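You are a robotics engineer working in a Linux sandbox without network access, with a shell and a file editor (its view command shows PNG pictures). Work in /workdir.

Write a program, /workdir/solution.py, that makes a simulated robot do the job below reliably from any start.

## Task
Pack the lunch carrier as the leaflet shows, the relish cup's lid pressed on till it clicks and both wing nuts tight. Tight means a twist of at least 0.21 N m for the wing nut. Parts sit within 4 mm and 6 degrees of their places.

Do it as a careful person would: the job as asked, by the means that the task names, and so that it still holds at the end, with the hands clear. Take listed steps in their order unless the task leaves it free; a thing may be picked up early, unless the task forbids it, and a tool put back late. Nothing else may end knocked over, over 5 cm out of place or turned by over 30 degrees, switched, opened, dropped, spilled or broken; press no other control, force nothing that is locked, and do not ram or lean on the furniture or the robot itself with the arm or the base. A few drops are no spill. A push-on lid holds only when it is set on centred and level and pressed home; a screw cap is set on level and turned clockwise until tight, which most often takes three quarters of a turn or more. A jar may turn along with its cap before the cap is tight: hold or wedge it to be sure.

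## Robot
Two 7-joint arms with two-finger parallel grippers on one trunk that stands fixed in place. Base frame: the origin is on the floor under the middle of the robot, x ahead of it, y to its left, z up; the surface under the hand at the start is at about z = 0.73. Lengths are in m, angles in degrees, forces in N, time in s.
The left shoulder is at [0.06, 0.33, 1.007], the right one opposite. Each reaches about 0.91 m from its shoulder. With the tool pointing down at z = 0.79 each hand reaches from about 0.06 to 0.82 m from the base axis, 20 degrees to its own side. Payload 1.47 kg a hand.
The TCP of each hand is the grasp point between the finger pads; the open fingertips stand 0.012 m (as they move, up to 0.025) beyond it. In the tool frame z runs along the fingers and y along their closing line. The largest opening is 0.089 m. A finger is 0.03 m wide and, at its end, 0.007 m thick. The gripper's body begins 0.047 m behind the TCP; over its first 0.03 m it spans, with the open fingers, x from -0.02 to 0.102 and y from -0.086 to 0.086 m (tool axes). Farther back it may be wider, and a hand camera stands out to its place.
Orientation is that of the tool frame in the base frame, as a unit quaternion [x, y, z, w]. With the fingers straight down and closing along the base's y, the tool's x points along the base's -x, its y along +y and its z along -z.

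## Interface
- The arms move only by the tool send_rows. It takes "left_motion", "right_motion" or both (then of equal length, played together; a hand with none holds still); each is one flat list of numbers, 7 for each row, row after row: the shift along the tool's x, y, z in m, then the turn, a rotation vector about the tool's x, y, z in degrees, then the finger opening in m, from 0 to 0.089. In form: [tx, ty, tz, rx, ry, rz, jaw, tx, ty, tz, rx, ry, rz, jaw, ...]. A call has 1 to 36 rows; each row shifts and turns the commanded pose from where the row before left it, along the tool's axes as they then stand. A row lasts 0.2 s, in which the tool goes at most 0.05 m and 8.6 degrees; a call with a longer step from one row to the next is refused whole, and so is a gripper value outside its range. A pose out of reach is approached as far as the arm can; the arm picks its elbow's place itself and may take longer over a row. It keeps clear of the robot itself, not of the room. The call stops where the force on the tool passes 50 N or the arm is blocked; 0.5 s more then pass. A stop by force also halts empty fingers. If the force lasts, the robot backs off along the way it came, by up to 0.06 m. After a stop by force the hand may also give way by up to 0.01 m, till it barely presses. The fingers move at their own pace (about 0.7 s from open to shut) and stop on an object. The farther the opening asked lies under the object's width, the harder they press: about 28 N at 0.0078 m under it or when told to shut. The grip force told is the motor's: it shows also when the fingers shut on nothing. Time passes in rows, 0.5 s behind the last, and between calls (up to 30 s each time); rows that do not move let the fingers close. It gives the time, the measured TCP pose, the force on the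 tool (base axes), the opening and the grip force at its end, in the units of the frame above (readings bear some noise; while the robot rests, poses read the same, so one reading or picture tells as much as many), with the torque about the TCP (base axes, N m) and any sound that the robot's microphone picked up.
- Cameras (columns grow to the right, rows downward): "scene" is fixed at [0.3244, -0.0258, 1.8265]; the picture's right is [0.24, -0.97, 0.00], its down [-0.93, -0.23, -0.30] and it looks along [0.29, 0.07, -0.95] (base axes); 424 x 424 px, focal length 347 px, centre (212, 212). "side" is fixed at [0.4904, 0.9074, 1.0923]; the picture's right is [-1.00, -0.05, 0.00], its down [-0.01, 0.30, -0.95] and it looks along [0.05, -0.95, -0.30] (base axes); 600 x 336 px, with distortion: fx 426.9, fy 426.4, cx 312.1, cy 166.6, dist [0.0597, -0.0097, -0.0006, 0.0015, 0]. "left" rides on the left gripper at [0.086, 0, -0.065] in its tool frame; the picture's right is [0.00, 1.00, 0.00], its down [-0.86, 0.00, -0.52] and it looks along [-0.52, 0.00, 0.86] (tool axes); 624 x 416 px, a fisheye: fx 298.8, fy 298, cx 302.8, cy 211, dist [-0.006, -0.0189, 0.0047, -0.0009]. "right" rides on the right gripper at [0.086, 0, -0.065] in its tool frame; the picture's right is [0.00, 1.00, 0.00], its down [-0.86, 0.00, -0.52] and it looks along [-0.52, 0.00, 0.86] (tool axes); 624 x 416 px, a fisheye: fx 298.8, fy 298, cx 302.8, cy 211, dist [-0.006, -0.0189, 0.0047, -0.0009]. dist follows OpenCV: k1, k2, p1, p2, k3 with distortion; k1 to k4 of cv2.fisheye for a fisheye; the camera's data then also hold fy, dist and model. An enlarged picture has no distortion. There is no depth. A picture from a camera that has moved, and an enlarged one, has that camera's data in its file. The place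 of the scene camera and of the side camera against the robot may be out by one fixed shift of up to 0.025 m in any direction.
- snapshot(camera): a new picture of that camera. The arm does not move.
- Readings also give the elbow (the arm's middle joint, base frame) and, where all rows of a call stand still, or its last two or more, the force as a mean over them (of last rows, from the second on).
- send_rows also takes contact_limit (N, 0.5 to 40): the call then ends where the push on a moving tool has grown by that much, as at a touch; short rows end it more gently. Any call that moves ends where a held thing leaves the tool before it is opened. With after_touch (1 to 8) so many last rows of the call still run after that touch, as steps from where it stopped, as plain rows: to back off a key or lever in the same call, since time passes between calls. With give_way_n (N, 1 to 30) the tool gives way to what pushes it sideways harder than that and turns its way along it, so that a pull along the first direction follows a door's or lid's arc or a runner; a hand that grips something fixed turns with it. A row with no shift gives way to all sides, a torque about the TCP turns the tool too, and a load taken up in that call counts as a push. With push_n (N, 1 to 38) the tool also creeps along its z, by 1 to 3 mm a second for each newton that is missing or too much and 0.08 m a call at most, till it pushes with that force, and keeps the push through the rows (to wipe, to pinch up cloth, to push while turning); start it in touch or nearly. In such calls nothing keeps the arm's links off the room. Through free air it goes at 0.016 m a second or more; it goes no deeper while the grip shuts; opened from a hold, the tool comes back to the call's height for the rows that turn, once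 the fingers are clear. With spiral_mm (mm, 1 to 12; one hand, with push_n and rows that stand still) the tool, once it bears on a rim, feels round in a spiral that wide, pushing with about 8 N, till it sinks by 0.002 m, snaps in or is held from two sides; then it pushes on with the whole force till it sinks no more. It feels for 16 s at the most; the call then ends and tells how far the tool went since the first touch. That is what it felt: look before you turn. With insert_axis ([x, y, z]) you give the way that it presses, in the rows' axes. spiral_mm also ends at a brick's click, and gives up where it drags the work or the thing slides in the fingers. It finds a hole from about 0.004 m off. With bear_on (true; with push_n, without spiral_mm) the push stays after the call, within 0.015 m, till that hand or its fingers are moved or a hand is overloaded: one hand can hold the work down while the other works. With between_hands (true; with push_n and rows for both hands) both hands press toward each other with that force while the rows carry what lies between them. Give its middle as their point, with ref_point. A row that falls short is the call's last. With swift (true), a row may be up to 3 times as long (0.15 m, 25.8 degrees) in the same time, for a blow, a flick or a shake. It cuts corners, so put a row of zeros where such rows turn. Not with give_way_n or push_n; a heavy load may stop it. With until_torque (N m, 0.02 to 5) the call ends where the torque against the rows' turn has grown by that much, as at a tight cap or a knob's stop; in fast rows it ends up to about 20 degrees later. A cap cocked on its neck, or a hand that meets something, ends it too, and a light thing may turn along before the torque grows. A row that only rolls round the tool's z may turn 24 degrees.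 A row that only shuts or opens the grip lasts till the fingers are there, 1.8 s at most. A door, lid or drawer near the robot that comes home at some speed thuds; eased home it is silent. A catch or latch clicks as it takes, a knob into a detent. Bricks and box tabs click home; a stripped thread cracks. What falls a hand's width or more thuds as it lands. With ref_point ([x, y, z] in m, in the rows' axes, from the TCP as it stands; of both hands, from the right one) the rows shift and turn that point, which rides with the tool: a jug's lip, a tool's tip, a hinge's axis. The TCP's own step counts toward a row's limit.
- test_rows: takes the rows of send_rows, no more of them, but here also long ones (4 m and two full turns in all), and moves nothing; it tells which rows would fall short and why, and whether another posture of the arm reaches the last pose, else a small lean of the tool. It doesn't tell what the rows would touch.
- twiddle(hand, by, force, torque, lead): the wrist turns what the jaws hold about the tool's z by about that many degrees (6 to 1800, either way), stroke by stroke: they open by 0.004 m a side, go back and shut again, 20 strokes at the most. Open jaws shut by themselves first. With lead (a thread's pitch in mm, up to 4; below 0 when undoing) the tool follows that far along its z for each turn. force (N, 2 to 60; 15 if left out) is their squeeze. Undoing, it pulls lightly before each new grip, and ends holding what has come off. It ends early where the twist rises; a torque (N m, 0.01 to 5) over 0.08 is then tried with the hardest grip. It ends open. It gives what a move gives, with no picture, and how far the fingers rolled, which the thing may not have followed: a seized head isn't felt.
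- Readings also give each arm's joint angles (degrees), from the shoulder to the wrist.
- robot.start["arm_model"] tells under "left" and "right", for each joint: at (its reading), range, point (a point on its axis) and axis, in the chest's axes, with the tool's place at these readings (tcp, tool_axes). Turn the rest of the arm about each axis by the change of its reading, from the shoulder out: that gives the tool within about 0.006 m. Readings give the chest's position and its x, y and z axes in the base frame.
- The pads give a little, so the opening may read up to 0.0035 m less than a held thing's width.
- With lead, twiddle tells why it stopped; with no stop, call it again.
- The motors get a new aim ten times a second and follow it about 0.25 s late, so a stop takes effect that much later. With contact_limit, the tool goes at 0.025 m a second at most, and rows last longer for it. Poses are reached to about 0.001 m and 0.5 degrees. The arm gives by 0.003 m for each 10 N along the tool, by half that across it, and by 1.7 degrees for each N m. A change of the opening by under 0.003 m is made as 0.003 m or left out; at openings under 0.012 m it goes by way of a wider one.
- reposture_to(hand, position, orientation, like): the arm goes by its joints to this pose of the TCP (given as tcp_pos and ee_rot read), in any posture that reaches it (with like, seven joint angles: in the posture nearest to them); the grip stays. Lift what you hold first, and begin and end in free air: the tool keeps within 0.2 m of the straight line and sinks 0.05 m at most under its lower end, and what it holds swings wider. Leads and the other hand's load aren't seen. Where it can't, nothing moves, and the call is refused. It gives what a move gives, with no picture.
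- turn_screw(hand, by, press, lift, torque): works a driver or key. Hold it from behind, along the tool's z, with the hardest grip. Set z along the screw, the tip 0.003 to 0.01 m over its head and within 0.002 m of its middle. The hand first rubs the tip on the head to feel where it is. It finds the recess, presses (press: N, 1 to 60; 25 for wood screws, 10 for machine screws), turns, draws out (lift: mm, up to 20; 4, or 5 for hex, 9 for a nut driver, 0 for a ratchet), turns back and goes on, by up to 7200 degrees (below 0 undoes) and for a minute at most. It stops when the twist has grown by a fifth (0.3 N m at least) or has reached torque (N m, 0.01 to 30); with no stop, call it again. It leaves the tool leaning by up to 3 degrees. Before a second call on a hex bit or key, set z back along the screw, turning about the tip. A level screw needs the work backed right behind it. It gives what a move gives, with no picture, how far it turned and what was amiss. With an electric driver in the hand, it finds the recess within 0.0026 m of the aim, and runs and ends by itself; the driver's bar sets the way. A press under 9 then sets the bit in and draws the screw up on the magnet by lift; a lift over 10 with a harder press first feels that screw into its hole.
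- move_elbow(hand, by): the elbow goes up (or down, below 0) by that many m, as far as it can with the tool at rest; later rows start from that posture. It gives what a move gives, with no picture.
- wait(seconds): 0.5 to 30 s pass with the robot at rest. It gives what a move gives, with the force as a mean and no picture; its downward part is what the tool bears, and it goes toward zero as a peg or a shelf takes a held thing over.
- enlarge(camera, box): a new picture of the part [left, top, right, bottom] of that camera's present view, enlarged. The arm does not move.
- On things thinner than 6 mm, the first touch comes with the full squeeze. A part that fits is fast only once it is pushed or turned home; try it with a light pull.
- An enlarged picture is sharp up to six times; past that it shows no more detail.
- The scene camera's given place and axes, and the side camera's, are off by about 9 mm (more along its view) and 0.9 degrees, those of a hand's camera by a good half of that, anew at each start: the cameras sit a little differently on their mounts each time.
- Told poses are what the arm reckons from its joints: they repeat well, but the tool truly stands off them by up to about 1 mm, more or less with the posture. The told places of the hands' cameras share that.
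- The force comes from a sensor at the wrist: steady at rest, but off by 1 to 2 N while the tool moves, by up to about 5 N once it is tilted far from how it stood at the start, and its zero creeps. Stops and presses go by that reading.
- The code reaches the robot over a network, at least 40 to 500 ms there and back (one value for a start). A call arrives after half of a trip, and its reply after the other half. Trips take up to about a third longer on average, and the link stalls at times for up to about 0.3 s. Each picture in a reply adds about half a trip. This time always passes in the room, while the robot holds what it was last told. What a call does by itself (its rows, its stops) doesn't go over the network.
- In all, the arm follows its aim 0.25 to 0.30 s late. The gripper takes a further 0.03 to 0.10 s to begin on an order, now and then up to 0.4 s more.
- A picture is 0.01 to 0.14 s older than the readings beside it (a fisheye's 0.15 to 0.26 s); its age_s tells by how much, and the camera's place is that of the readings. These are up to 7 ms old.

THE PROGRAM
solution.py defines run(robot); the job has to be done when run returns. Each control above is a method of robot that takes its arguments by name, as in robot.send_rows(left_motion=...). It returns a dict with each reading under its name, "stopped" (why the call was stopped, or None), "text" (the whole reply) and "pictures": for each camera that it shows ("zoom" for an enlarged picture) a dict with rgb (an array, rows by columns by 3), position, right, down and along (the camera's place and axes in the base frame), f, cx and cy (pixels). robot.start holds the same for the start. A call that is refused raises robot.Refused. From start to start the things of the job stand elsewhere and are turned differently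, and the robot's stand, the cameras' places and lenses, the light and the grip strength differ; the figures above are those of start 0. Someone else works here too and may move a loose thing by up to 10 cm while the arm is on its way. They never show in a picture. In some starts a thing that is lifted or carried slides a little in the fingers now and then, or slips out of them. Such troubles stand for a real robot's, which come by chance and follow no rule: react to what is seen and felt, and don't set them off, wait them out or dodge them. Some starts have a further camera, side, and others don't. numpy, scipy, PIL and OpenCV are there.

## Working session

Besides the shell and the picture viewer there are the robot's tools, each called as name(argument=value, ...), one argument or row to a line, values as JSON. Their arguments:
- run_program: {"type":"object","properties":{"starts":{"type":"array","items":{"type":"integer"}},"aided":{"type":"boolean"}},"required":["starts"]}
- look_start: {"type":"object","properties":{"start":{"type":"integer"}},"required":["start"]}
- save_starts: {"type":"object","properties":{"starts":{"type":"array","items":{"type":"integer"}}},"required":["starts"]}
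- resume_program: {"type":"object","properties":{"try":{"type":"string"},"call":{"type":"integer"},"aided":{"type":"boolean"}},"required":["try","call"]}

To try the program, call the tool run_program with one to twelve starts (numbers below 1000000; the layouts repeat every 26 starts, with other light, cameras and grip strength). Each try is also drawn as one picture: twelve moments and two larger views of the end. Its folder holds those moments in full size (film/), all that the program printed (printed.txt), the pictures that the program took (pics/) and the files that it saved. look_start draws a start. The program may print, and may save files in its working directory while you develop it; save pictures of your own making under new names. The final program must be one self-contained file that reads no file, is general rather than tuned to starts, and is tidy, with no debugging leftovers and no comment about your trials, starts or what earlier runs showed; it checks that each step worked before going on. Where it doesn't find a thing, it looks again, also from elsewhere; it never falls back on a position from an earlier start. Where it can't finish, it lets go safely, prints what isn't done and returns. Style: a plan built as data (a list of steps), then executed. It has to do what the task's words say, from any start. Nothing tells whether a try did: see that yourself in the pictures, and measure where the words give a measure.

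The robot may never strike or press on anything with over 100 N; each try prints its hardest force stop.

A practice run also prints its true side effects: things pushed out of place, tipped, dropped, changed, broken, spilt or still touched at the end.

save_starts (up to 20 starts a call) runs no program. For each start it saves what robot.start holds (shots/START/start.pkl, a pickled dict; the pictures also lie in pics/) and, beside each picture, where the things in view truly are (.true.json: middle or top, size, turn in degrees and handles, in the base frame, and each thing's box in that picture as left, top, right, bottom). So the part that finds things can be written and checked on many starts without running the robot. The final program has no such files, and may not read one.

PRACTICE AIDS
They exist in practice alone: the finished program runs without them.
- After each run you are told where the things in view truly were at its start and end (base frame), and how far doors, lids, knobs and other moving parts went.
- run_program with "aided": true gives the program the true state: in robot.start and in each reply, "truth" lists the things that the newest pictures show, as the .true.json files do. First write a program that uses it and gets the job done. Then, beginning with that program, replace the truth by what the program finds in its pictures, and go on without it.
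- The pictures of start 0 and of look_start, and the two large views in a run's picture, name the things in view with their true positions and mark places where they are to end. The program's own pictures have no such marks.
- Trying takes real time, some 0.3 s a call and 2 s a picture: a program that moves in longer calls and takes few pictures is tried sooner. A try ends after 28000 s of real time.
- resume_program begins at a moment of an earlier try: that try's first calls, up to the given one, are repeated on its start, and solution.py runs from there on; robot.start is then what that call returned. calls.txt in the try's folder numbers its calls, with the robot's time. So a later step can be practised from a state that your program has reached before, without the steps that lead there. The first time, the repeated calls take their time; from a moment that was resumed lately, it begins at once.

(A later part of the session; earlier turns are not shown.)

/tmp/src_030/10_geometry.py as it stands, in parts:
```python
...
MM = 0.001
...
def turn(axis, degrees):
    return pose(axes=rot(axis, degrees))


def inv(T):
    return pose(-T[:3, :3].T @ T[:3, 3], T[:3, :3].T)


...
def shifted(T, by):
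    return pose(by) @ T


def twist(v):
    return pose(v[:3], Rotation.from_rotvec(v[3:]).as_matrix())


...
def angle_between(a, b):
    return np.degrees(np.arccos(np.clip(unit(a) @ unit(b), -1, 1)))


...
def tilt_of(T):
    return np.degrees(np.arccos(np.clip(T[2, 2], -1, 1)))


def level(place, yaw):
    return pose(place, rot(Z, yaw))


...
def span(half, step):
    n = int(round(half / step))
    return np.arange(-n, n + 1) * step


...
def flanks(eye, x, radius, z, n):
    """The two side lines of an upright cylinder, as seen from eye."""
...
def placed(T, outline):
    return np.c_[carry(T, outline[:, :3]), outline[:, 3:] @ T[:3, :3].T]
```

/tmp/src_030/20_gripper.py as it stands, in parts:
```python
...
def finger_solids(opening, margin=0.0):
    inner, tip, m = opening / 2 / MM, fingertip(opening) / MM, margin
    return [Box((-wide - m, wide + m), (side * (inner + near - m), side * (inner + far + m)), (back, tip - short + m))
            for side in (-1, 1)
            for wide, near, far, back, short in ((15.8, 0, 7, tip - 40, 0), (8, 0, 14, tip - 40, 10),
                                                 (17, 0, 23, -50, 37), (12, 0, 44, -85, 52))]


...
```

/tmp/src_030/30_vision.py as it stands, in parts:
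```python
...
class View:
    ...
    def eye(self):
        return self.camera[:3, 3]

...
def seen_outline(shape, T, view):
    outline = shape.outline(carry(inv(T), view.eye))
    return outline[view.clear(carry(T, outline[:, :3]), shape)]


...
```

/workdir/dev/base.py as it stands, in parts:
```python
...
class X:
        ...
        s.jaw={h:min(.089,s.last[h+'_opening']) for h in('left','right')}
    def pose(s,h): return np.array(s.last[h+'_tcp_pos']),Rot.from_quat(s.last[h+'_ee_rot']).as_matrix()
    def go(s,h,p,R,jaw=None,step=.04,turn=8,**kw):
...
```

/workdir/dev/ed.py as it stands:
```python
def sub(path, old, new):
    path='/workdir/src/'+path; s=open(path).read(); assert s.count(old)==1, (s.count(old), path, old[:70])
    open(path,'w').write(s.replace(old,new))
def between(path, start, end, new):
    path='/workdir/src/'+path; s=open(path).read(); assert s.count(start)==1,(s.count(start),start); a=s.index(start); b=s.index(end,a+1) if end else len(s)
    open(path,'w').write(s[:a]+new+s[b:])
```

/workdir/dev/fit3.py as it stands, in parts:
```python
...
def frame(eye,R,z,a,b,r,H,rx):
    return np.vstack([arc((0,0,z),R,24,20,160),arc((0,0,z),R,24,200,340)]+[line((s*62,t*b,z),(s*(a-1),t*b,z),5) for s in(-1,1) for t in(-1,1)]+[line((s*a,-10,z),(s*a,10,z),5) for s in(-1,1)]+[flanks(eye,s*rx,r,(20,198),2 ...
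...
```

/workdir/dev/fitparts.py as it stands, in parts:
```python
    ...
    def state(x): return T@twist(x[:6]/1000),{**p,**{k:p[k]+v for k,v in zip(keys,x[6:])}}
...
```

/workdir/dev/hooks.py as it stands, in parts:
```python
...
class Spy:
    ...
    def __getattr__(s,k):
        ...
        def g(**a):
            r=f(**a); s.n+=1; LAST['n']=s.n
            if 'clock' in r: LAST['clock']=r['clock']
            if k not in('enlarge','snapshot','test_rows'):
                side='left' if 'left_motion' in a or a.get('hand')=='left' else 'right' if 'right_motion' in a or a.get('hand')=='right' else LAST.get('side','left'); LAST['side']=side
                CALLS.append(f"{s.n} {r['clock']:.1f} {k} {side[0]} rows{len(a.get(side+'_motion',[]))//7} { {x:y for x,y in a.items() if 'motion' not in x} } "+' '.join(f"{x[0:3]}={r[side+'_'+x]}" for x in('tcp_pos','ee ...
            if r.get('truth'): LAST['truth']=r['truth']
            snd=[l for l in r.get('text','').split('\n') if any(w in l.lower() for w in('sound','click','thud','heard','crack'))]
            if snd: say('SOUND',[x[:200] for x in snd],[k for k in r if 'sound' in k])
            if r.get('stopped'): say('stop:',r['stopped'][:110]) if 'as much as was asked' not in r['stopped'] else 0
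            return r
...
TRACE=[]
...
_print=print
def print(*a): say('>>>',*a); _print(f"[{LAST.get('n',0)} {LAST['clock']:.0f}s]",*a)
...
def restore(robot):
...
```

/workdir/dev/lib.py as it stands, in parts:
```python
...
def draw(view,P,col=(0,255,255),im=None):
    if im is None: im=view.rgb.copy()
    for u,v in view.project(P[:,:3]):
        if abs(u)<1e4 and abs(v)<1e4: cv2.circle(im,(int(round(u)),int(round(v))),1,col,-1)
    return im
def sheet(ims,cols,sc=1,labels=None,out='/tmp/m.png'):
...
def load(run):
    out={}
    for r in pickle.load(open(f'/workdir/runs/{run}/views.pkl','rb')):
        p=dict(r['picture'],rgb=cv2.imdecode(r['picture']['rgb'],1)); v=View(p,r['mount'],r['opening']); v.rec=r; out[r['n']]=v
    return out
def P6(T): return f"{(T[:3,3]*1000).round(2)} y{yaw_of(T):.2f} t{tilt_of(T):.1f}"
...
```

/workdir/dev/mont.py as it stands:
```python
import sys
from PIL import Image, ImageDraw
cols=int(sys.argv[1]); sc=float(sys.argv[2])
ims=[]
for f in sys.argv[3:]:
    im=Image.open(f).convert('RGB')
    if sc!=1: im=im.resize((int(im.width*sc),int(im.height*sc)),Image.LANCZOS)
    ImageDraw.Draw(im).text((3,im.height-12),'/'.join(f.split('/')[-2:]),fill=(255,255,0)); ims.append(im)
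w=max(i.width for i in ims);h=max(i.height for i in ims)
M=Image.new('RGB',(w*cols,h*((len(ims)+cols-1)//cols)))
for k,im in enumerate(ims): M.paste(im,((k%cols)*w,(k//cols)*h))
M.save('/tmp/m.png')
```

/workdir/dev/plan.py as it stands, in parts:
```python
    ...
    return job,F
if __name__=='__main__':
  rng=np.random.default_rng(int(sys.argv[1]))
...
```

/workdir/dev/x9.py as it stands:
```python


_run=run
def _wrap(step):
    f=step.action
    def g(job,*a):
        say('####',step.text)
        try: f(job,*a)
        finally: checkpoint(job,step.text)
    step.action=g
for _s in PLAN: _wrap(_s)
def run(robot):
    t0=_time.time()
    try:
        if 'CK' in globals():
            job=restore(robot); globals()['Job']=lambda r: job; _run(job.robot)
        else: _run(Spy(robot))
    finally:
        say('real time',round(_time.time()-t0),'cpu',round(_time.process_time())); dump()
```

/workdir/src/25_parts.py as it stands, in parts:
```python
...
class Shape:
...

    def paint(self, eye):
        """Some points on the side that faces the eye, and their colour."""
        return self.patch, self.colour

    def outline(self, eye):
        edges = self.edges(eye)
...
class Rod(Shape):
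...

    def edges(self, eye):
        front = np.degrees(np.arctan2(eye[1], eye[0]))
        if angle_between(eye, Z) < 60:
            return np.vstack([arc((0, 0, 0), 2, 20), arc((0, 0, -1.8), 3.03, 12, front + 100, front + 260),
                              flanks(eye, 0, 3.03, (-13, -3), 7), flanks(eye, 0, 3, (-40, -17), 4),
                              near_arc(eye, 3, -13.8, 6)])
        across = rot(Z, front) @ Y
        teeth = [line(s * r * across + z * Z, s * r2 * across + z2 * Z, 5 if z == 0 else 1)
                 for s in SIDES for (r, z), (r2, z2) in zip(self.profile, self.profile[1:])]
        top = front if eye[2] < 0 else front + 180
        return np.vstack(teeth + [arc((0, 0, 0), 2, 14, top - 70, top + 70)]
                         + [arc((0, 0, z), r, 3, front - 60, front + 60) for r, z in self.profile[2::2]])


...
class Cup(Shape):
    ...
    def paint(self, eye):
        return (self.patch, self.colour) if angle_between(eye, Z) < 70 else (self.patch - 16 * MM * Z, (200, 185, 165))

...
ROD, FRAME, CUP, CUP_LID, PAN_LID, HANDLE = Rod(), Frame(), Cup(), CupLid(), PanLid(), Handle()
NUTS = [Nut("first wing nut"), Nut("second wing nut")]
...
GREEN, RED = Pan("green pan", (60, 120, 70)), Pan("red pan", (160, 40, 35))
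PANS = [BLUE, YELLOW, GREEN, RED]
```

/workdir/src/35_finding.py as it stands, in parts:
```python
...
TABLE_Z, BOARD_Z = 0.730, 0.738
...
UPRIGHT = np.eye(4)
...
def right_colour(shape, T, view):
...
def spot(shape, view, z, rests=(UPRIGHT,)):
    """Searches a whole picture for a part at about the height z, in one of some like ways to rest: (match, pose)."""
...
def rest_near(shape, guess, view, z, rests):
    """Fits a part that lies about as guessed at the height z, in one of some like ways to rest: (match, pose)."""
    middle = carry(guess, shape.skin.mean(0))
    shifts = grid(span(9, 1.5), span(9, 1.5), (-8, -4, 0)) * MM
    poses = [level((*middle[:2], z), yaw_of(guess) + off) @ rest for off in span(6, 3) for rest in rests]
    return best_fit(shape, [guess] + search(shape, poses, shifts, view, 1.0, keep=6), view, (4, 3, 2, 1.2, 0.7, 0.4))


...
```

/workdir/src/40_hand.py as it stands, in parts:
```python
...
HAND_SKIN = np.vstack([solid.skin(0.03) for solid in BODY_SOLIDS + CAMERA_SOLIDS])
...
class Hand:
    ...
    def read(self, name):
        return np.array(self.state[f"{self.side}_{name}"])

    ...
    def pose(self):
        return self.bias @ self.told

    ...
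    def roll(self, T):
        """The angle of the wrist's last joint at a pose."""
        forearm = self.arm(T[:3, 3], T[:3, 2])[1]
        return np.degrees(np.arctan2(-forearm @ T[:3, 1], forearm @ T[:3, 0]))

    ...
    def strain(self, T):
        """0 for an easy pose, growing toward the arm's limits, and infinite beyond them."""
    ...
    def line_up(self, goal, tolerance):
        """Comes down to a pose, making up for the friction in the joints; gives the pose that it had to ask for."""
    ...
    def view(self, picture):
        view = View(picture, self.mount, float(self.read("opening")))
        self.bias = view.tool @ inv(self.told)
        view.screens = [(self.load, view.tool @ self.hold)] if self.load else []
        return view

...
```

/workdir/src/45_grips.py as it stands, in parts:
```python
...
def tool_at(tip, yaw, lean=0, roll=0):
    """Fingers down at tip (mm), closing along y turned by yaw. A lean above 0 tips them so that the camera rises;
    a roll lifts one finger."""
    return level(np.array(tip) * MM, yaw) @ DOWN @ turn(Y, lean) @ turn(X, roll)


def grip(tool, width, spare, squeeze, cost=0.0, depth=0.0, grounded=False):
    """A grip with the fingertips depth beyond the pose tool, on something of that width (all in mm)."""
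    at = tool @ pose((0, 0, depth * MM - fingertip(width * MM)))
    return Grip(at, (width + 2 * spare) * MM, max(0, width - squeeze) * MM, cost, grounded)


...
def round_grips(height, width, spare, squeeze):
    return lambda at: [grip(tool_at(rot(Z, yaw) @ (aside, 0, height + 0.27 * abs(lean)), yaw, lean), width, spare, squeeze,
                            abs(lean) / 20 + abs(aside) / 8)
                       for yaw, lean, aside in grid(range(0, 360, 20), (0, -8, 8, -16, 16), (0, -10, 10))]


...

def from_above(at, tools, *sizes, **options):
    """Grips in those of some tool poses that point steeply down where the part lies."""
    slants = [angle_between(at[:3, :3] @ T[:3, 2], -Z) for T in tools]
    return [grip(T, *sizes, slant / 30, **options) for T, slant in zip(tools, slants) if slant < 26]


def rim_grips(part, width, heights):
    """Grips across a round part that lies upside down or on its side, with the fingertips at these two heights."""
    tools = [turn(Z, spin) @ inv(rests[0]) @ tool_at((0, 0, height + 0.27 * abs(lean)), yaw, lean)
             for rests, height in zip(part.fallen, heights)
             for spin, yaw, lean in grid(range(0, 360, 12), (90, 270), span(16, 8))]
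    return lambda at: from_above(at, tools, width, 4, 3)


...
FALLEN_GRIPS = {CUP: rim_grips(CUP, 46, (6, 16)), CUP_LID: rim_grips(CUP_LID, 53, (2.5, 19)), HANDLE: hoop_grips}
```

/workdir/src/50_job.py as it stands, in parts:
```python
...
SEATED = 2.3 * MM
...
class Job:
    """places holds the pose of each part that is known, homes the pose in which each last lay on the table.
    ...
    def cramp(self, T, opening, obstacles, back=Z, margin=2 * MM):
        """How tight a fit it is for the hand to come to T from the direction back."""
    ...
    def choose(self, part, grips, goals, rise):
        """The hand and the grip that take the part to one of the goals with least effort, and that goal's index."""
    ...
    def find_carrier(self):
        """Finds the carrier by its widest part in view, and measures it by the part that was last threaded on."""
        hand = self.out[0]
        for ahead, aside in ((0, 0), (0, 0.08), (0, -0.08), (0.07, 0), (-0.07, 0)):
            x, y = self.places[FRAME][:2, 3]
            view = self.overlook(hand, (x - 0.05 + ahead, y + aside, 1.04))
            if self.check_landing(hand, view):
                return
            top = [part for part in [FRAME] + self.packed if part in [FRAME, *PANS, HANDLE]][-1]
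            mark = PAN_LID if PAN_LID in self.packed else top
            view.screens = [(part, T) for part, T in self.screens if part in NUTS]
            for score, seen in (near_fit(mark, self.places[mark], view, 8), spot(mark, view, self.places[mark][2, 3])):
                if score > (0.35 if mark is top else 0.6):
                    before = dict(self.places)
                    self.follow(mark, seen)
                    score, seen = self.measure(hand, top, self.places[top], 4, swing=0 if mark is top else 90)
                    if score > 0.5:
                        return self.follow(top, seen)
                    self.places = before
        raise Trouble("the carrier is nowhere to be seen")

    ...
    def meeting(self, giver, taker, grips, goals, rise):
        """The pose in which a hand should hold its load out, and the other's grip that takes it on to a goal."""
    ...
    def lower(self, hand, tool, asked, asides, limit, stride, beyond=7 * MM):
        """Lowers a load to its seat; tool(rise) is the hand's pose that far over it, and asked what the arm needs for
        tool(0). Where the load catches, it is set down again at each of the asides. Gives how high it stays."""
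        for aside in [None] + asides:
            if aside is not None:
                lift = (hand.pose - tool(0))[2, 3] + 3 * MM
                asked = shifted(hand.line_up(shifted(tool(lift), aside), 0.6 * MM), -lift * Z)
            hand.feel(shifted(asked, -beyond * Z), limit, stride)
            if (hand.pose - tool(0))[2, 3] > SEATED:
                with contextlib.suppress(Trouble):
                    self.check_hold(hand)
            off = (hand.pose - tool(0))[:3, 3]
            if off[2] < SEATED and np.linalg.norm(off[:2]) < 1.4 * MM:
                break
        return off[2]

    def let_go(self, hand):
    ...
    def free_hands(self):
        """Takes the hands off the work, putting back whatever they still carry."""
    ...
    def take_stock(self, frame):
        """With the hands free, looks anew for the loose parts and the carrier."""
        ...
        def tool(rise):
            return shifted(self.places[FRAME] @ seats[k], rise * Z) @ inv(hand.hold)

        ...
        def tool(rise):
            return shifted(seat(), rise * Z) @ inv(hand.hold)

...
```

```bash
cd /workdir; cat > /tmp/e2.py <<'EOF'
exec(open('/workdir/dev/ed.py').read())
J='50_job.py'
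sub(J,'''            view.screens = [(part, T) for part, T in self.screens if part in NUTS]\n''','')
sub(J,'''            off = (hand.pose - tool(0))[:3, 3]
            if off[2] < SEATED and np.linalg.norm(off[:2]) < 1.4 * MM:
                break
        return off[2]
''','''            if (rise := (hand.pose - tool(0))[2, 3]) < SEATED:
                break
        return rise
''')
sub(J,'''        for aside in [None] + asides:
            if aside is not None:
                lift = (hand.pose - tool(0))[2, 3] + 3 * MM
                asked = shifted(hand.line_up(shifted(tool(lift), aside), 0.6 * MM), -lift * Z)
''','''        rise = None
        for aside in [None] + asides:
            if rise is not None:
                asked = shifted(hand.line_up(shifted(tool(rise + 3 * MM), aside), 0.6 * MM), -(rise + 3 * MM) * Z)
''')
EOF
python /tmp/e2.py; cat > dev/meet.py <<'EOF'
exec(open('/workdir/dev/lib.py').read())
class R: pass
r=R(); r.start=pickle.load(open('/workdir/shots/7/start.pkl','rb')) if glob.glob('/workdir/shots/7/start.pkl') else pickle.load(open(glob.glob('/workdir/shots/*/start.pkl')[0],'rb'))
rng=np.random.default_rng(0)
G={CUP:round_grips(8,46,4,3),CUP_LID:round_grips(2,53,4,3),HANDLE:wood_grips}
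for part in (CUP,CUP_LID,HANDLE):
  for gi,rests in enumerate(part.fallen):
    for trial in range(6):
        job=Job(r); frame=level((0.56,rng.uniform(-.08,.08),.73),rng.uniform(0,180)); job.places={FRAME:frame}
        for p,h in zip(PANS,(7,45,83,121)): job.places[p]=frame@pose(h*MM*Z)
        at=level((rng.uniform(.48,.76),rng.choice([-1,1])*rng.uniform(.2,.45),.738),rng.uniform(0,360))@rests[rng.integers(len(rests))]@turn(Z,0 if part.period else rng.uniform(0,360))
        job.places[part]=at; t=time.time()
        try:
            giver,g,_=job.choose(part,FALLEN_GRIPS[part],[at],0.04); t1=time.time()-t
            giver.load,giver.hold,giver.grip,giver.jaw=part,inv(g.at),g,g.shut; del job.places[part]
            taker=[h for h in job.hands if h is not giver][0]
            goals=[frame@level(.155*Z,y) for y in ((0,180) if part is HANDLE else range(0,360,20))]
            P,g2=job.meeting(giver,taker,G[part],goals,0.04); T=P@giver.hold@g2.at
            print(part.name,gi,P6(at),giver.side,'slant %.0f'%(180-tilt_of(at@g.at)),'| giver',P[:3,2],'roll %.0f'%giver.roll(P),'%.2f'%giver.strain(P),'taker',T[:3,2],'roll %.0f'%taker.roll(T),'%.2f'%taker.strain(T),'g %.2f'%g2.cost,'t %.1f %.1f'%(t1,time.time()-t))
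        except Trouble as e: print(part.name,gi,P6(at),'!!',e)
EOF
python dev/meet.py
```

```text
relish cup 0 [ 491.47 -403.32  762.  ] y110.20 t180.0 right slant 16 | giver [0. 1. 0.] roll -45 0.00 taker [-0.27 -0.96 -0.03] roll -49 0.01 g 0.00 t 0.3 0.8
relish cup 0 [ 741.82 -403.96  762.  ] y52.32 t180.0 right slant 8 | giver [0. 1. 0.] roll 67 0.02 taker [-0.04 -0.99 -0.13] roll 12 0.09 g 0.00 t 0.3 0.9
relish cup 0 [ 529.18 -335.37  762.  ] y-44.27 t180.0 right slant 16 | giver [0. 1. 0.] roll -45 0.00 taker [-0.27 -0.96 -0.03] roll -45 0.00 g 0.00 t 0.2 0.9
relish cup 0 [667.77 361.8  762.  ] y83.41 t180.0 left slant 8 | giver [ 0. -1.  0.] roll 67 0.02 taker [-0.12  0.99 -0.07] roll 36 0.09 g 0.00 t 0.3 0.9
relish cup 0 [671.95 372.11 762.  ] y91.38 t180.0 left slant 8 | giver [ 0. -1.  0.] roll 67 0.02 taker [-0.12  0.99 -0.07] roll 24 0.09 g 0.00 t 0.3 0.9
relish cup 0 [566.87 321.46 762.  ] y-16.04 t180.0 left slant 8 | giver [ 0. -1.  0.] roll 67 0.02 taker [-0.12  0.99 -0.07] roll 20 0.09 g 0.00 t 0.2 0.9
relish cup 1 [562.57 275.15 761.  ] y140.98 t90.0 !! the hands find no way to turn the relish cup upright
relish cup 1 [515.2  410.93 761.  ] y-76.64 t90.0 left slant 16 | giver [ 0.   -0.93 -0.37] roll -67 0.02 taker [-0.06  0.61 -0.79] roll 12 0.00 g 0.00 t 0.0 2.1
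relish cup 1 [585.61 316.03 761.  ] y-73.32 t90.0 left slant 8 | giver [ 0. -1.  0.] roll -22 0.00 taker [ 0.47  0.14 -0.87] roll 46 0.00 g 0.00 t 0.0 2.4
relish cup 1 [ 541.39 -233.19  761.  ] y28.92 t90.0 right slant 20 | giver [ 0.    0.93 -0.37] roll 67 0.02 taker [-0.06 -0.61 -0.79] roll -12 0.00 g 0.00 t 0.1 2.1
relish cup 1 [ 752.49 -234.64  761.  ] y-133.52 t90.0 !! the hands find no way to turn the relish cup upright
relish cup 1 [ 628.2  -315.04  761.  ] y-136.72 t90.0 right slant 8 | giver [0. 1. 0.] roll 22 0.00 taker [ 0.47 -0.14 -0.87] roll -50 0.01 g 0.00 t 0.0 2.2
relish cup lid 0 [ 692.16 -332.33  750.  ] y133.61 t180.0 right slant 0 | giver [0. 1. 0.] roll 45 0.00 taker [-0. -1.  0.] roll 37 0.40 g 0.00 t 0.3 1.5
relish cup lid 0 [ 740.98 -228.73  750.  ] y-71.43 t180.0 right slant 8 | giver [0. 1. 0.] roll 67 0.02 taker [-0.04 -0.99 -0.13] roll 8 0.09 g 0.00 t 0.2 1.2
relish cup lid 0 [ 721.82 -439.3   750.  ] y63.41 t180.0 right slant 0 | giver [0. 1. 0.] roll 45 0.00 taker [-0. -1.  0.] roll 41 0.40 g 0.00 t 0.3 1.3
relish cup lid 0 [614.4  258.09 750.  ] y-43.79 t180.0 left slant 8 | giver [ 0. -1.  0.] roll 67 0.02 taker [-0.12  0.99 -0.07] roll 36 0.09 g 0.00 t 0.3 1.1
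relish cup lid 0 [ 603.97 -210.13  750.  ] y42.35 t180.0 right slant 8 | giver [0. 1. 0.] roll -67 0.02 taker [-0.12 -0.99 -0.07] roll -28 0.09 g 0.00 t 0.2 0.9
relish cup lid 0 [484.48 389.49 750.  ] y-149.88 t180.0 left slant 16 | giver [ 0. -1.  0.] roll 45 0.00 taker [-0.27  0.96 -0.03] roll 61 0.01 g 0.00 t 0.2 1.1
relish cup lid 1 [499.94 313.44 764.5 ] y167.78 t90.0 left slant 14 | giver [ 0. -1.  0.] roll -22 0.00 taker [ 0.47  0.   -0.88] roll 59 0.01 g 0.00 t 0.0 3.6
relish cup lid 1 [ 724.44 -252.21  764.5 ] y-135.16 t90.0 right slant 9 | giver [0. 1. 0.] roll 22 0.00 taker [ 0.47 -0.14 -0.87] roll -58 0.01 g 0.00 t 0.1 3.5
relish cup lid 1 [ 703.6  -277.23  764.5 ] y148.64 t90.0 !! the hands find no way to turn the relish cup lid upright
relish cup lid 1 [586.77 333.17 764.5 ] y-146.19 t90.0 left slant 10 | giver [ 0. -1.  0.] roll -22 0.00 taker [ 0.47  0.14 -0.87] roll 50 0.01 g 0.00 t 0.0 2.6
relish cup lid 1 [731.75 400.5  764.5 ] y149.54 t90.0 left slant 1 | giver [ 0. -1.  0.] roll -22 0.00 taker [ 0.47  0.   -0.88] roll 55 0.01 g 0.00 t 0.0 3.2
relish cup lid 1 [ 496.08 -364.05  764.5 ] y-81.41 t90.0 !! the hands find no way to turn the relish cup lid upright
handle 0 [ 708.04 -325.03  750.  ] y154.72 t90.0 right slant 0 | giver [-0.35  0.61 -0.71] roll -67 0.02 taker [-0.31 -0.88 -0.36] roll -13 0.00 g 0.50 t 0.0 1.6
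handle 0 [ 720.47 -247.42  755.01] y-49.28 t99.0 right slant 6 | giver [ 0.    0.93 -0.37] roll 67 0.02 taker [-0.06 -0.6  -0.8 ] roll -17 0.00 g 0.00 t 0.0 1.1
handle 0 [544.69 293.25 742.88] y65.78 t78.0 !! the hands find no way to turn the handle upright
handle 0 [701.78 431.05 742.88] y-90.63 t78.0 left slant 5 | giver [ 0. -1.  0.] roll -22 0.00 taker [ 0.47  0.04 -0.88] roll 54 0.01 g 0.50 t 0.0 2.3
handle 0 [ 495.55 -364.87  759.61] y60.14 t108.0 right slant 18 | giver [-0.35  0.61 -0.71] roll -67 0.02 taker [-0.31 -0.88 -0.36] roll -13 0.00 g 0.50 t 0.0 1.6
handle 0 [641.7  221.22 759.61] y-170.63 t108.0 left slant 12 | giver [ 0. -1.  0.] roll -45 0.00 taker [ 0.09  0.5  -0.86] roll 22 0.00 g 0.00 t 0.0 0.5
```

```bash
cd /workdir; cat > dev/meet2.py <<'EOF'
exec(open('/workdir/dev/lib.py').read())
class R: pass
r=R(); r.start=pickle.load(open(glob.glob('/workdir/shots/*/start.pkl')[0],'rb'))
G={CUP:round_grips(8,46,4,3),CUP_LID:round_grips(2,53,4,3),HANDLE:wood_grips}
job=Job(r); giver=job.hands[0]; place=np.array([.55,.1,1.08])
for part,w,h in ((CUP,46,16),(CUP_LID,53,19),(HANDLE,66,0)):
    for yaw in (90,270):
        for lean in (span(24,8) if part is not HANDLE else list(span(30,7.5)+90)+list(span(30,7.5)-90)):
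            if part is HANDLE: g=grip(tool_at((0,0,56),yaw,lean),66,9,10,depth=8)
            else: g=grip(inv(part.fallen[1][0])@tool_at((0,0,h+.27*abs(lean)),yaw,lean),w,4,3)
            fingers = [solid.skin() for gape in (g.shut, g.opening) for solid in finger_solids(gape)]
            skin=np.vstack([HAND_SKIN]+fingers)+place; best=9
            for g2 in G[part](UPRIGHT):
                if g2.cost>1.1: continue
                T=shifted(inv(g.at)@g2.at,place)
                best=min(best,g2.cost+job.cramp(T,g2.opening,skin,-T[:3,2],3*MM))
            print(part.name,yaw,lean,'x.up %.2f z.up %.2f'%(g.at[2,0],g.at[2,2]),'%.2f'%best)
EOF
python dev/meet2.py; python - <<'EOF'
import pickle,glob
s=pickle.load(open(glob.glob('/workdir/shots/*/start.pkl')[0],'rb')); print(s['arm_model']['left']['range'],s['arm_model']['right']['range'])
EOF
```

```text
relish cup 90 -24 x.up 0.91 z.up -0.41 9.00
relish cup 90 -16 x.up 0.96 z.up -0.28 9.00
relish cup 90 -8 x.up 0.99 z.up -0.14 9.00
relish cup 90 0 x.up 1.00 z.up -0.00 9.00
relish cup 90 8 x.up 0.99 z.up 0.14 2.04
relish cup 90 16 x.up 0.96 z.up 0.28 2.04
relish cup 90 24 x.up 0.91 z.up 0.41 2.04
relish cup 270 -24 x.up -0.91 z.up 0.41 2.04
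relish cup 270 -16 x.up -0.96 z.up 0.28 2.04
relish cup 270 -8 x.up -0.99 z.up 0.14 2.04
relish cup 270 0 x.up -1.00 z.up 0.00 2.04
relish cup 270 8 x.up -0.99 z.up -0.14 2.04
relish cup 270 16 x.up -0.96 z.up -0.28 2.28
relish cup 270 24 x.up -0.91 z.up -0.41 9.00
relish cup lid 90 -24 x.up 0.91 z.up -0.41 9.00
relish cup lid 90 -16 x.up 0.96 z.up -0.28 9.00
relish cup lid 90 -8 x.up 0.99 z.up -0.14 9.00
relish cup lid 90 0 x.up 1.00 z.up -0.00 9.00
relish cup lid 90 8 x.up 0.99 z.up 0.14 9.00
relish cup lid 90 16 x.up 0.96 z.up 0.28 1.17
relish cup lid 90 24 x.up 0.91 z.up 0.41 1.17
relish cup lid 270 -24 x.up -0.91 z.up 0.41 1.17
relish cup lid 270 -16 x.up -0.96 z.up 0.28 1.17
relish cup lid 270 -8 x.up -0.99 z.up 0.14 1.17
relish cup lid 270 0 x.up -1.00 z.up 0.00 1.17
relish cup lid 270 8 x.up -0.99 z.up -0.14 2.26
relish cup lid 270 16 x.up -0.96 z.up -0.28 9.00
relish cup lid 270 24 x.up -0.91 z.up -0.41 9.00
handle 90 60.0 x.up 0.87 z.up -0.50 9.00
handle 90 67.5 x.up 0.92 z.up -0.38 9.00
handle 90 75.0 x.up 0.97 z.up -0.26 9.00
handle 90 82.5 x.up 0.99 z.up -0.13 2.06
handle 90 90.0 x.up 1.00 z.up -0.00 1.51
handle 90 97.5 x.up 0.99 z.up 0.13 0.97
handle 90 105.0 x.up 0.97 z.up 0.26 0.61
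handle 90 112.5 x.up 0.92 z.up 0.38 0.61
handle 90 120.0 x.up 0.87 z.up 0.50 0.61
handle 90 -120.0 x.up -0.87 z.up 0.50 0.61
handle 90 -112.5 x.up -0.92 z.up 0.38 0.61
handle 90 -105.0 x.up -0.97 z.up 0.26 0.61
handle 90 -97.5 x.up -0.99 z.up 0.13 0.61
handle 90 -90.0 x.up -1.00 z.up 0.00 0.61
handle 90 -82.5 x.up -0.99 z.up -0.13 0.61
handle 90 -75.0 x.up -0.97 z.up -0.26 1.11
handle 90 -67.5 x.up -0.92 z.up -0.38 1.68
handle 90 -60.0 x.up -0.87 z.up -0.50 2.95
handle 270 60.0 x.up 0.87 z.up -0.50 9.00
handle 270 67.5 x.up 0.92 z.up -0.38 9.00
handle 270 75.0 x.up 0.97 z.up -0.26 9.00
handle 270 82.5 x.up 0.99 z.up -0.13 2.06
handle 270 90.0 x.up 1.00 z.up -0.00 1.51
handle 270 97.5 x.up 0.99 z.up 0.13 0.97
handle 270 105.0 x.up 0.97 z.up 0.26 0.61
handle 270 112.5 x.up 0.92 z.up 0.38 0.61
handle 270 120.0 x.up 0.87 z.up 0.50 0.61
handle 270 -120.0 x.up -0.87 z.up 0.50 0.61
handle 270 -112.5 x.up -0.92 z.up 0.38 0.61
handle 270 -105.0 x.up -0.97 z.up 0.26 0.61
handle 270 -97.5 x.up -0.99 z.up 0.13 0.61
handle 270 -90.0 x.up -1.00 z.up 0.00 0.61
handle 270 -82.5 x.up -0.99 z.up -0.13 0.61
handle 270 -75.0 x.up -0.97 z.up -0.26 1.11
handle 270 -67.5 x.up -0.92 z.up -0.38 1.68
handle 270 -60.0 x.up -0.87 z.up -0.50 2.95
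[[-175.0, 175.0], [-116.0, 118.0], [-175.0, 175.0], [-3.0, 181.0], [-175.0, 175.0], [-95.0, 178.0], [-175.0, 175.0]] [[-175.0, 175.0], [-116.0, 118.0], [-175.0, 175.0], [-3.0, 181.0], [-175.0, 175.0], [-95.0, 178.0], [-175.0, 175.0]]
```

```bash
cd /workdir; cat > /tmp/e3.py <<'EOF'
exec(open('/workdir/dev/ed.py').read())
between('45_grips.py','def from_above','def rim_grips','''def from_above(at, tools, *sizes, **options):
    """Grips on a fallen part in those of some tool poses that point steeply down, and that leave the part's top
    free of the gripper and its camera."""
    slants = [angle_between(at[:3, :3] @ T[:3, 2], -Z) for T in tools]
    return [grip(T, *sizes, slant / 30, **options) for T, slant in zip(tools, slants)
            if slant < 30 and T[2, 2] > 0.12 * T[2, 0] + 0.11]


''')
sub('45_grips.py','(90, 270), span(16, 8))]\n    return lambda','(90, 270), span(24, 8))]\n    return lambda')
EOF
python /tmp/e3.py; sed -i 's/range(6)/range(16)/; s/print(part.name,gi,P6(at),giver.side.*/print(part.name,gi,"ok %.0f"%(180-tilt_of(at@g.at)),end="; ")/' dev/meet.py; python dev/meet.py
```

```text
relish cup 0 ok 16; relish cup 0 ok 8; relish cup 0 ok 16; relish cup 0 ok 8; relish cup 0 ok 8; relish cup 0 ok 8; relish cup 0 ok 8; relish cup 0 ok 16; relish cup 0 ok 8; relish cup 0 ok 16; relish cup 0 ok 8; relish cup 0 ok 8; relish cup 0 ok 0; relish cup 0 ok 8; relish cup 0 ok 0; relish cup 0 ok 8; relish cup 1 ok 10; relish cup 1 ok 19; relish cup 1 ok 14; relish cup 1 ok 9; relish cup 1 ok 17; relish cup 1 ok 10; relish cup 1 ok 1; relish cup 1 ok 25; relish cup 1 ok 4; relish cup 1 ok 10; relish cup 1 ok 23; relish cup 1 ok 5; relish cup 1 ok 2; relish cup 1 ok 7; relish cup 1 ok 25; relish cup 1 ok 10; relish cup lid 0 ok 16; relish cup lid 0 ok 8; relish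 cup lid 0 ok 16; relish cup lid 0 ok 8; relish cup lid 0 ok 16; relish cup lid 0 ok 8; relish cup lid 0 ok 0; relish cup lid 0 ok 0; relish cup lid 0 ok 0; relish cup lid 0 ok 16; relish cup lid 0 ok 24; relish cup lid 0 ok 0; relish cup lid 0 ok 8; relish cup lid 0 ok 8; relish cup lid 0 ok 8; relish cup lid 0 ok 24; relish cup lid 1 ok 22; relish cup lid 1 ok 16; relish cup lid 1 ok 0; relish cup lid 1 ok 9; relish cup lid 1 ok 16; relish cup lid 1 ok 3; relish cup lid 1 ok 0; relish cup lid 1 ok 4; relish cup lid 1 ok 23; relish cup lid 1 ok 6; relish cup lid 1 ok 13; relish cup lid 1 ok 11; relish cup lid 1 ok 20; relish cup lid 1 ok 14; relish cup lid 1 ok 29; relish cup lid 1 ok 27; handle 0 ok 6; handle 0 ok 12; handle 0 ok 12; handle 0 ok 14; handle 0 ok 3; handle 0 ok 15; handle 0 ok 3; handle 0 ok 0; handle 0 ok 15; handle 0 ok 8; handle 0 ok 21; handle 0 ok 3; handle 0 ok 14; handle 0 ok 12; handle 0 ok 21; handle 0 ok 12; 
```

```bash
cd /workdir; cat > /tmp/h.py <<'EOF'
exec(open('/workdir/dev/lib.py').read())
ims=[];labs=[]
for run,w,zs,part in (('030_start111',550,(558,604),CUP_LID),('031_start108',268,(269,275),CUP),('031_start108',268,(269,),CUP_LID)):
    V=load(run)
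    for rests in [[UPRIGHT]]+part.fallen:
        t=time.time(); q,T=spot(part,V[w],BOARD_Z,rests); t=time.time()-t
        print(part.name,'%.0f'%tilt_of(rests[0]),'wide %.2f'%q,T is not None and P6(T),'%.1fs'%t)
        if T is None: continue
        for n in zs:
            v=V[n]; t=time.time(); q2,T2=rest_near(part,T,v,BOARD_Z,rests)
            if T2 is None: print('   none'); continue
            N=len(seen_outline(part,T2,v)); print('    ',n,'%.2f'%q2,N,'ev %.1f'%((q2-.45)*N),P6(T2),right_colour(part,T2,v),'%.1fs'%(time.time()-t))
            if q2>.5: ims.append(draw(v,placed(T2,seen_outline(part,T2,v)))); labs.append(f'{n} {tilt_of(T2):.0f} {q2:.2f}')
sheet(ims,4,.75,labs)
EOF
python /tmp/h.py
```

```text
relish cup lid 0 wide 0.84 [571.27 145.85 731.4 ] y0.07 t5.7 0.2s
     558 0.75 76 ev 23.1 [562.81 136.59 718.49] y6.07 t0.2 True 0.3s
     604 0.69 76 ev 17.9 [569.38 144.45 735.02] y3.07 t1.7 False 0.3s
relish cup lid 180 wide 0.85 [571.37 145.48 750.99] y0.01 t178.9 0.1s
     558 0.81 117 ev 42.3 [570.25 144.49 750.11] y0.00 t179.7 True 0.2s
     604 0.78 118 ev 39.1 [569.63 144.48 747.43] y-0.00 t179.8 False 0.2s
relish cup lid 90 wide 0.44 [ 526.08 -102.32  764.61] y151.50 t88.1 4.8s
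   none
   none
relish cup 0 wide 0.00 False 0.1s
relish cup 180 wide 0.87 [729.96 212.51 763.91] y0.00 t178.9 0.1s
     269 0.84 92 ev 35.8 [730.   211.92 762.27] y0.00 t179.7 True 0.2s
     275 0.82 63 ev 23.4 [729.59 211.74 761.56] y-0.00 t179.5 True 0.2s
relish cup 90 wide 0.54 [454.32 -94.85 758.87] y62.79 t87.4 4.9s
   none
   none
relish cup lid 0 wide 0.81 [734.9   87.66 736.52] y-0.00 t0.5 0.1s
     269 0.91 38 ev 17.7 [734.7   89.08 738.32] y0.01 t0.9 True 0.2s
relish cup lid 180 wide 0.81 [734.76  88.79 749.57] y0.01 t178.2 0.1s
     269 0.66 53 ev 11.2 [734.69  88.85 748.67] y-5.99 t179.4 True 0.1s
relish cup lid 90 wide 0.00 False 4.7s
```

View /tmp/m.png

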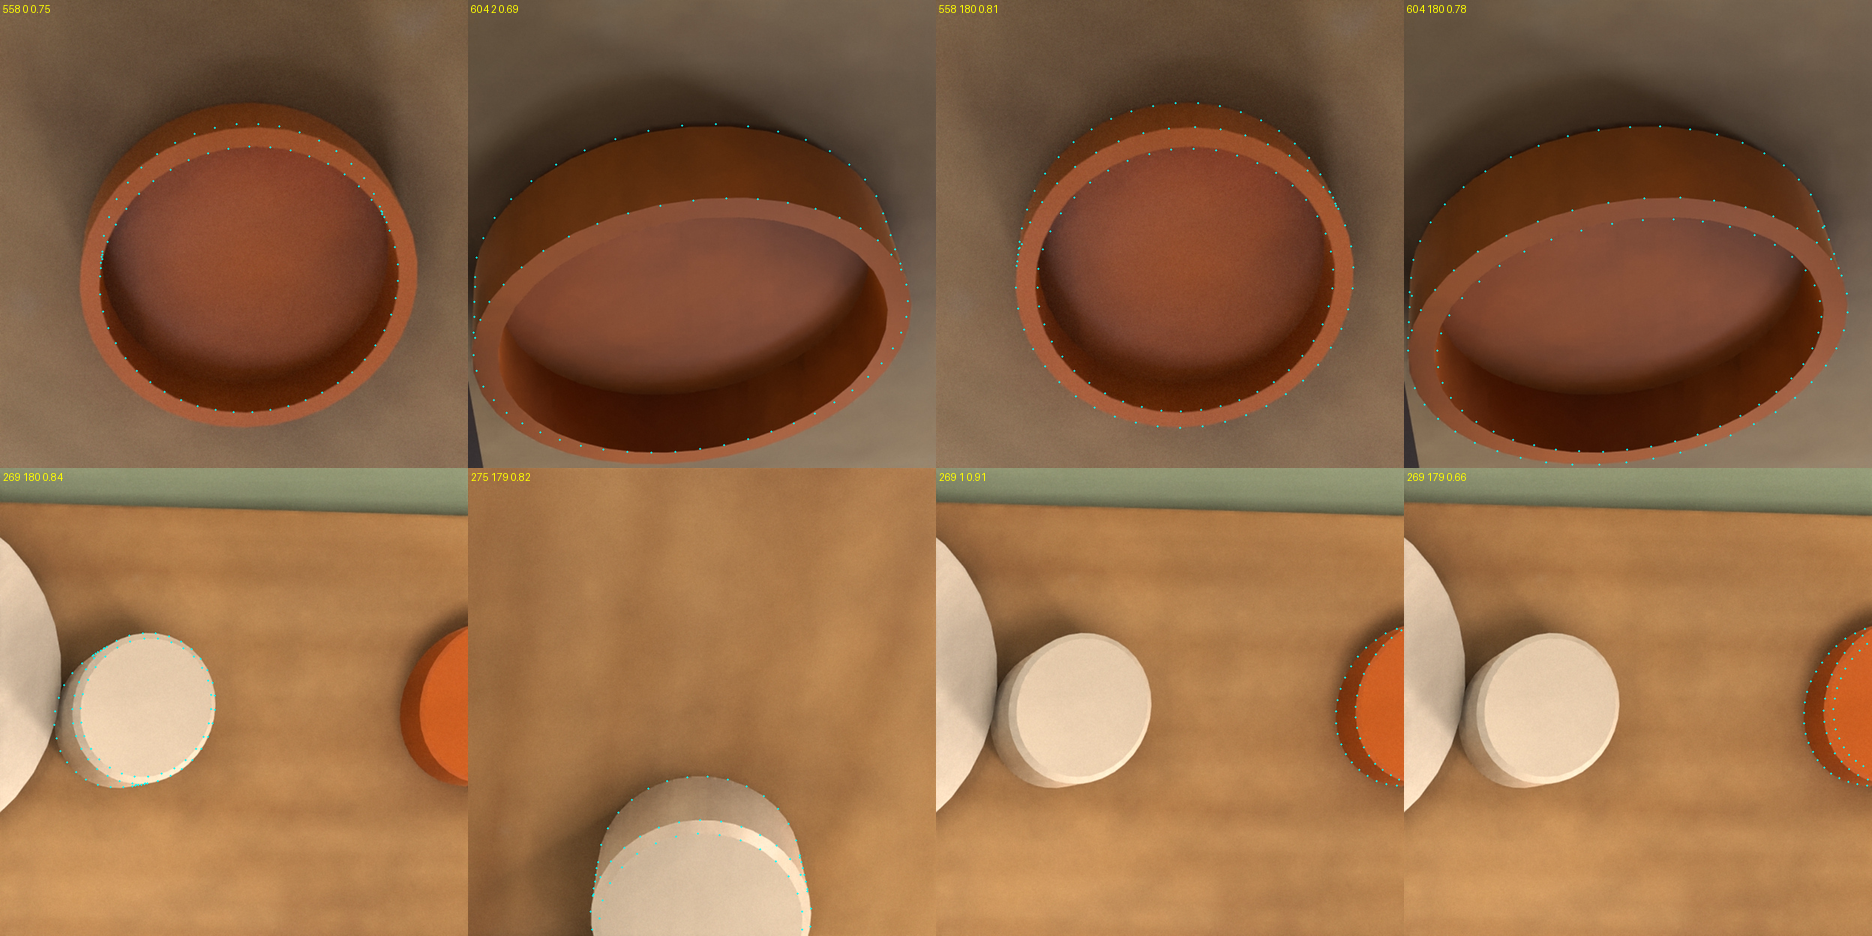

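```bash
cd /workdir; cat > /tmp/e4.py <<'EOF'
exec(open('/workdir/dev/ed.py').read())
sub('25_parts.py','''    def edges(self, eye):
        return np.vstack([self.plan, flanks(eye, 0, 26.5''','''    def paint(self, eye):
        return self.patch, self.colour if eye[2] > 0 else (165, 85, 45)

    def edges(self, eye):
        return np.vstack([self.plan, flanks(eye, 0, 26.5''')
EOF
python /tmp/e4.py; ./build.sh dev/hooks.py runs/030_start111/ck_519.txt dev/x9.py
```

```text
2034 solution.py
```

resume_program(
  try="030_start111",
  call=519,
)

```text
start 111: the simulator could not run this start; take another
```

```bash
cd /workdir; ls runs | tail -4; ls runs/032* 2>/dev/null | head; wc -l src/* solution.py; grep -n "165, 85, 45" src/25_parts.py; ./build.sh dev/hooks.py runs/031_start108/ck_278.txt dev/x9.py; head -5 runs/031_start108/calls.txt; tail -3 runs/031_start108/calls.txt
```

```text
030_start116
030_start117
031_start108
032_start111
ck_686.txt
ck_732.txt
ck_760.txt
ck_783.txt
ck_807.txt
pics
printed.txt
solution.py
   228 src/10_geometry.py
    37 src/20_gripper.py
   176 src/25_parts.py
   217 src/30_vision.py
   147 src/35_finding.py
   245 src/40_hand.py
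   110 src/45_grips.py
   694 src/50_job.py
    62 src/60_plan.py
  2034 solution.py
  3950 total
108:        return self.patch, self.colour if eye[2] > 0 else (165, 85, 45)
2034 solution.py
1 8.3 s send_rows
2 9.3 s send_rows
3 10.5 s wait
4 10.7 s enlarge
5 12.8 s send_rows
276 481.0 s send_rows
277 486.0 s send_rows
278 486.9 s send_rows
```

```bash
cd /workdir; ls -la --time-style=full-iso runs/032_start111 | head -20; cat runs/032_start111/printed.txt; ls runs/032_start111/pics | wc -l; ls -la --time-style=full-iso runs/032_start111/pics | sed -n '4,6p;$p'; ls runs/032_start111/pics | grep png | tr '\n' ' '; ps aux | head -20; df -h /workdir /tmp | cat; free -g
```

```text
total 228
drwxr-xr-x  4 agent agent   4096 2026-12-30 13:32:30.170767137 +0000 .
drwxr-xr-x 58 agent agent   4096 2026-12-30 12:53:00.174667174 +0000 ..
drwxr-xr-x  2 agent agent  20480 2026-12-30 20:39:40.459848180 +0000 .link
-rw-r--r--  1 agent agent  12450 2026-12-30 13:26:02.090750768 +0000 ck_686.txt
-rw-r--r--  1 agent agent  12378 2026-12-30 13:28:06.022755995 +0000 ck_732.txt
-rw-r--r--  1 agent agent  12582 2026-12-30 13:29:28.342759468 +0000 ck_760.txt
-rw-r--r--  1 agent agent  12430 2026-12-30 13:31:04.090763506 +0000 ck_783.txt
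-rw-r--r--  1 agent agent  12406 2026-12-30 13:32:30.174767137 +0000 ck_807.txt
drwxr-xr-x  2 agent agent   4096 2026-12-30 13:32:29.922989332 +0000 pics
-rw-r--r--  1 agent agent    298 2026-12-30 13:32:30.178767137 +0000 printed.txt
-rw-r--r--  1 agent agent 110770 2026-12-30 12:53:00.182323043 +0000 solution.py
[686 1315s] Could not set the lid on the relish cup: the relish cup lid does not go down to its seat.
[760 1428s] Could not press the relish cup's lid home: the relish cup lid does not sit as it should.
[807 1548s] Could not set the lid on the relish cup: the relish cup is no longer where it was.
76
-rw-r--r-- 1 agent agent    274 1970-01-01 00:00:00.000000000 +0000 576_left.json
-rw-r--r-- 1 agent agent 315293 1970-01-01 00:00:00.000000000 +0000 576_left.png
-rw-r--r-- 1 agent agent    198 1970-01-01 00:00:00.000000000 +0000 577_zoom.json
-rw-r--r-- 1 agent agent 541493 1970-01-01 00:00:00.000000000 +0000 868_zoom.png
576_left.png 577_zoom.png 578_zoom.png 583_zoom.png 589_zoom.png 595_zoom.png 601_zoom.png 608_zoom.png 617_zoom.png 624_zoom.png 627_zoom.png 628_zoom.png 644_zoom.png 660_zoom.png 675_zoom.png 692_zoom.png 708_zoom.png 726_zoom.png 744_zoom.png 747_zoom.png 755_zoom.png 759_zoom.png 760_zoom.png 773_zoom.png 791_zoom.png 802_zoom.png 820_zoom.png 828_left.png 835_right.png 836_zoom.png 841_right.png 842_zoom.png 843_zoom.png 844_zoom.png 850_zoom.png 857_zoom.png 863_zoom.png 868_zoom.png USER       PID %CPU %MEM    VSZ   RSS TTY      STAT START   TIME COMMAND
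root         1  0.2  0.3  65940 14036 ?        S<Ll 00:06   3:16 /process_api --firecracker-init --addr 0.0.0.0:2024 --max-ws-buffer-size 32768 --block-local-connections --log-vsock-port 5002 --control-vsock-port 5001 --listen-vsock-port 2024 --tcp-readiness-only --auth-required
root         2  0.0  0.0      0     0 ?        S    00:06   0:00 [kthreadd]
root         3  0.0  0.0      0     0 ?        S    00:06   0:00 [pool_workqueue_release]
root         4  0.0  0.0      0     0 ?        I<   00:06   0:00 [kworker/R-rcu_gp]
root         5  0.0  0.0      0     0 ?        I<   00:06   0:00 [kworker/R-sync_wq]
root         6  0.0  0.0      0     0 ?        I<   00:06   0:00 [kworker/R-kvfree_rcu_reclaim]
root         7  0.0  0.0      0     0 ?        I<   00:06   0:00 [kworker/R-slub_flushwq]
root         8  0.0  0.0      0     0 ?        I<   00:06   0:00 [kworker/R-netns]
root        10  0.0  0.0      0     0 ?        I<   00:06   0:00 [kworker/0:0H-kblockd]
root        13  0.0  0.0      0     0 ?        I<   00:06   0:00 [kworker/R-mm_percpu_wq]
root        14  0.0  0.0      0     0 ?        S    00:06   0:00 [ksoftirqd/0]
root        15  0.0  0.0      0     0 ?        I    00:06   0:03 [rcu_preempt]
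root        16  0.0  0.0      0     0 ?        S    00:06   0:00 [rcu_exp_par_gp_kthread_worker/0]
root        17  0.0  0.0      0     0 ?        S    00:06   0:00 [rcu_exp_gp_kthread_worker]
root        18  0.0  0.0      0     0 ?        S    00:06   0:00 [migration/0]
root        19  0.0  0.0      0     0 ?        I<   00:06   0:00 [kworker/R-vmap_drain]
root        20  0.0  0.0      0     0 ?        I<   00:06   0:00 [kworker/R-vmap_drain_helpers]
root        21  0.0  0.0      0     0 ?        S    00:06   0:00 [cpuhp/0]
root        22  0.0  0.0      0     0 ?        S    00:06   0:00 [cpuhp/1]
Filesystem      Size  Used Avail Use% Mounted on
/dev/vda        252G  4.5G   77G   6% /
/dev/vda        252G  4.5G   77G   6% /
               total        used        free      shared  buff/cache   available
Mem:               3           0           3           0           0           3
Swap:              0           0           0
```

```bash
cd /workdir; cat > dev/fake.py <<'EOF'
"""Replays a checkpoint against a robot that follows its rows exactly, to find endless loops."""
import faulthandler,sys,os,tempfile
exec(open('/workdir/dev/lib.py').read()); exec(open('/workdir/dev/hooks.py').read())
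class Fake:
    class Refused(Exception): pass
    start=None
    def reply(s): return dict(s.state,stopped=None,text='',clock=0)
    def wait(s,**a): return s.reply()
    def move_elbow(s,**a): return s.reply()
    def send_rows(s,**a):
        for side in('left','right'):
            if side+'_motion' in a:
                T=pose(s.state[side+'_tcp_pos'],Rotation.from_quat(s.state[side+'_ee_rot']).as_matrix())
                for r in np.reshape(a[side+'_motion'],(-1,7)): T=T@twist(np.r_[r[:3],np.radians(r[3:6])])
                s.state[side+'_tcp_pos']=T[:3,3].tolist(); s.state[side+'_ee_rot']=Rotation.from_matrix(T[:3,:3]).as_quat().tolist()
        return s.reply()
    def enlarge(s,**a): raise SystemExit('picture asked')
    snapshot=enlarge
if __name__=='__main__':
    for f in sys.argv[1:]:
        exec(open(f).read()); r=Fake(); job=restore(r); r.state=dict(job.hands[0].state)
        for h in job.hands: r.state.update({k:v for k,v in h.state.items() if k.startswith(h.side)})
        _print(f,'packed',[p.name for p in job.packed][4:],'aimed',job.aimed and job.aimed[0].name,'out',[h.side for h in job.out])
        for p,T in job.places.items():
            if p in(RED,CUP,CUP_LID): _print('   ',p.name,P6(T))
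        for h in job.hands: _print('   ',h.side,P6(h.pose),'load',h.load and h.load.name,h.load and P6(h.pose@h.hold),h.read('joint angles'),h.read('opening'),h.read('grasp_force'),'strain',h.strain(h.pose))
    _print('home',{p.name:P6(T) for p,T in job.homes.items() if p is CUP_LID})
    faulthandler.dump_traceback_later(20,exit=True)
    try: job.free_hands(); job.take_stock(FRAME)
    finally: _print('\n'.join(TRACE))
EOF
cd /tmp && timeout 60 python /workdir/dev/fake.py /workdir/runs/032_start111/ck_{686,732,760,783,807}.txt 2>&1 | cut -c1-220; cd /workdir/runs/032_start111/pics; python /workdir/dev/mont.py 6 0.5 $(ls *_zoom.png | sed -n '3,27p')
```

```text
Timeout (0:00:20)!
Thread 0x00007ff83fd5a780 (most recent call first):
  File "/workdir/src/10_geometry.py", line 18 in unit
  File "/workdir/src/40_hand.py", line 60 in arm
  File "/workdir/src/40_hand.py", line 72 in posed
  File "/workdir/src/40_hand.py", line 133 in way
  File "/workdir/src/40_hand.py", line 141 in go
  File "/workdir/src/50_job.py", line 59 in move
  File "/workdir/src/50_job.py", line 67 in travel
  File "/workdir/src/50_job.py", line 419 in put_down
  File "/workdir/src/50_job.py", line 454 in free_hands
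  File "/workdir/dev/fake.py", line 29 in <module>
```

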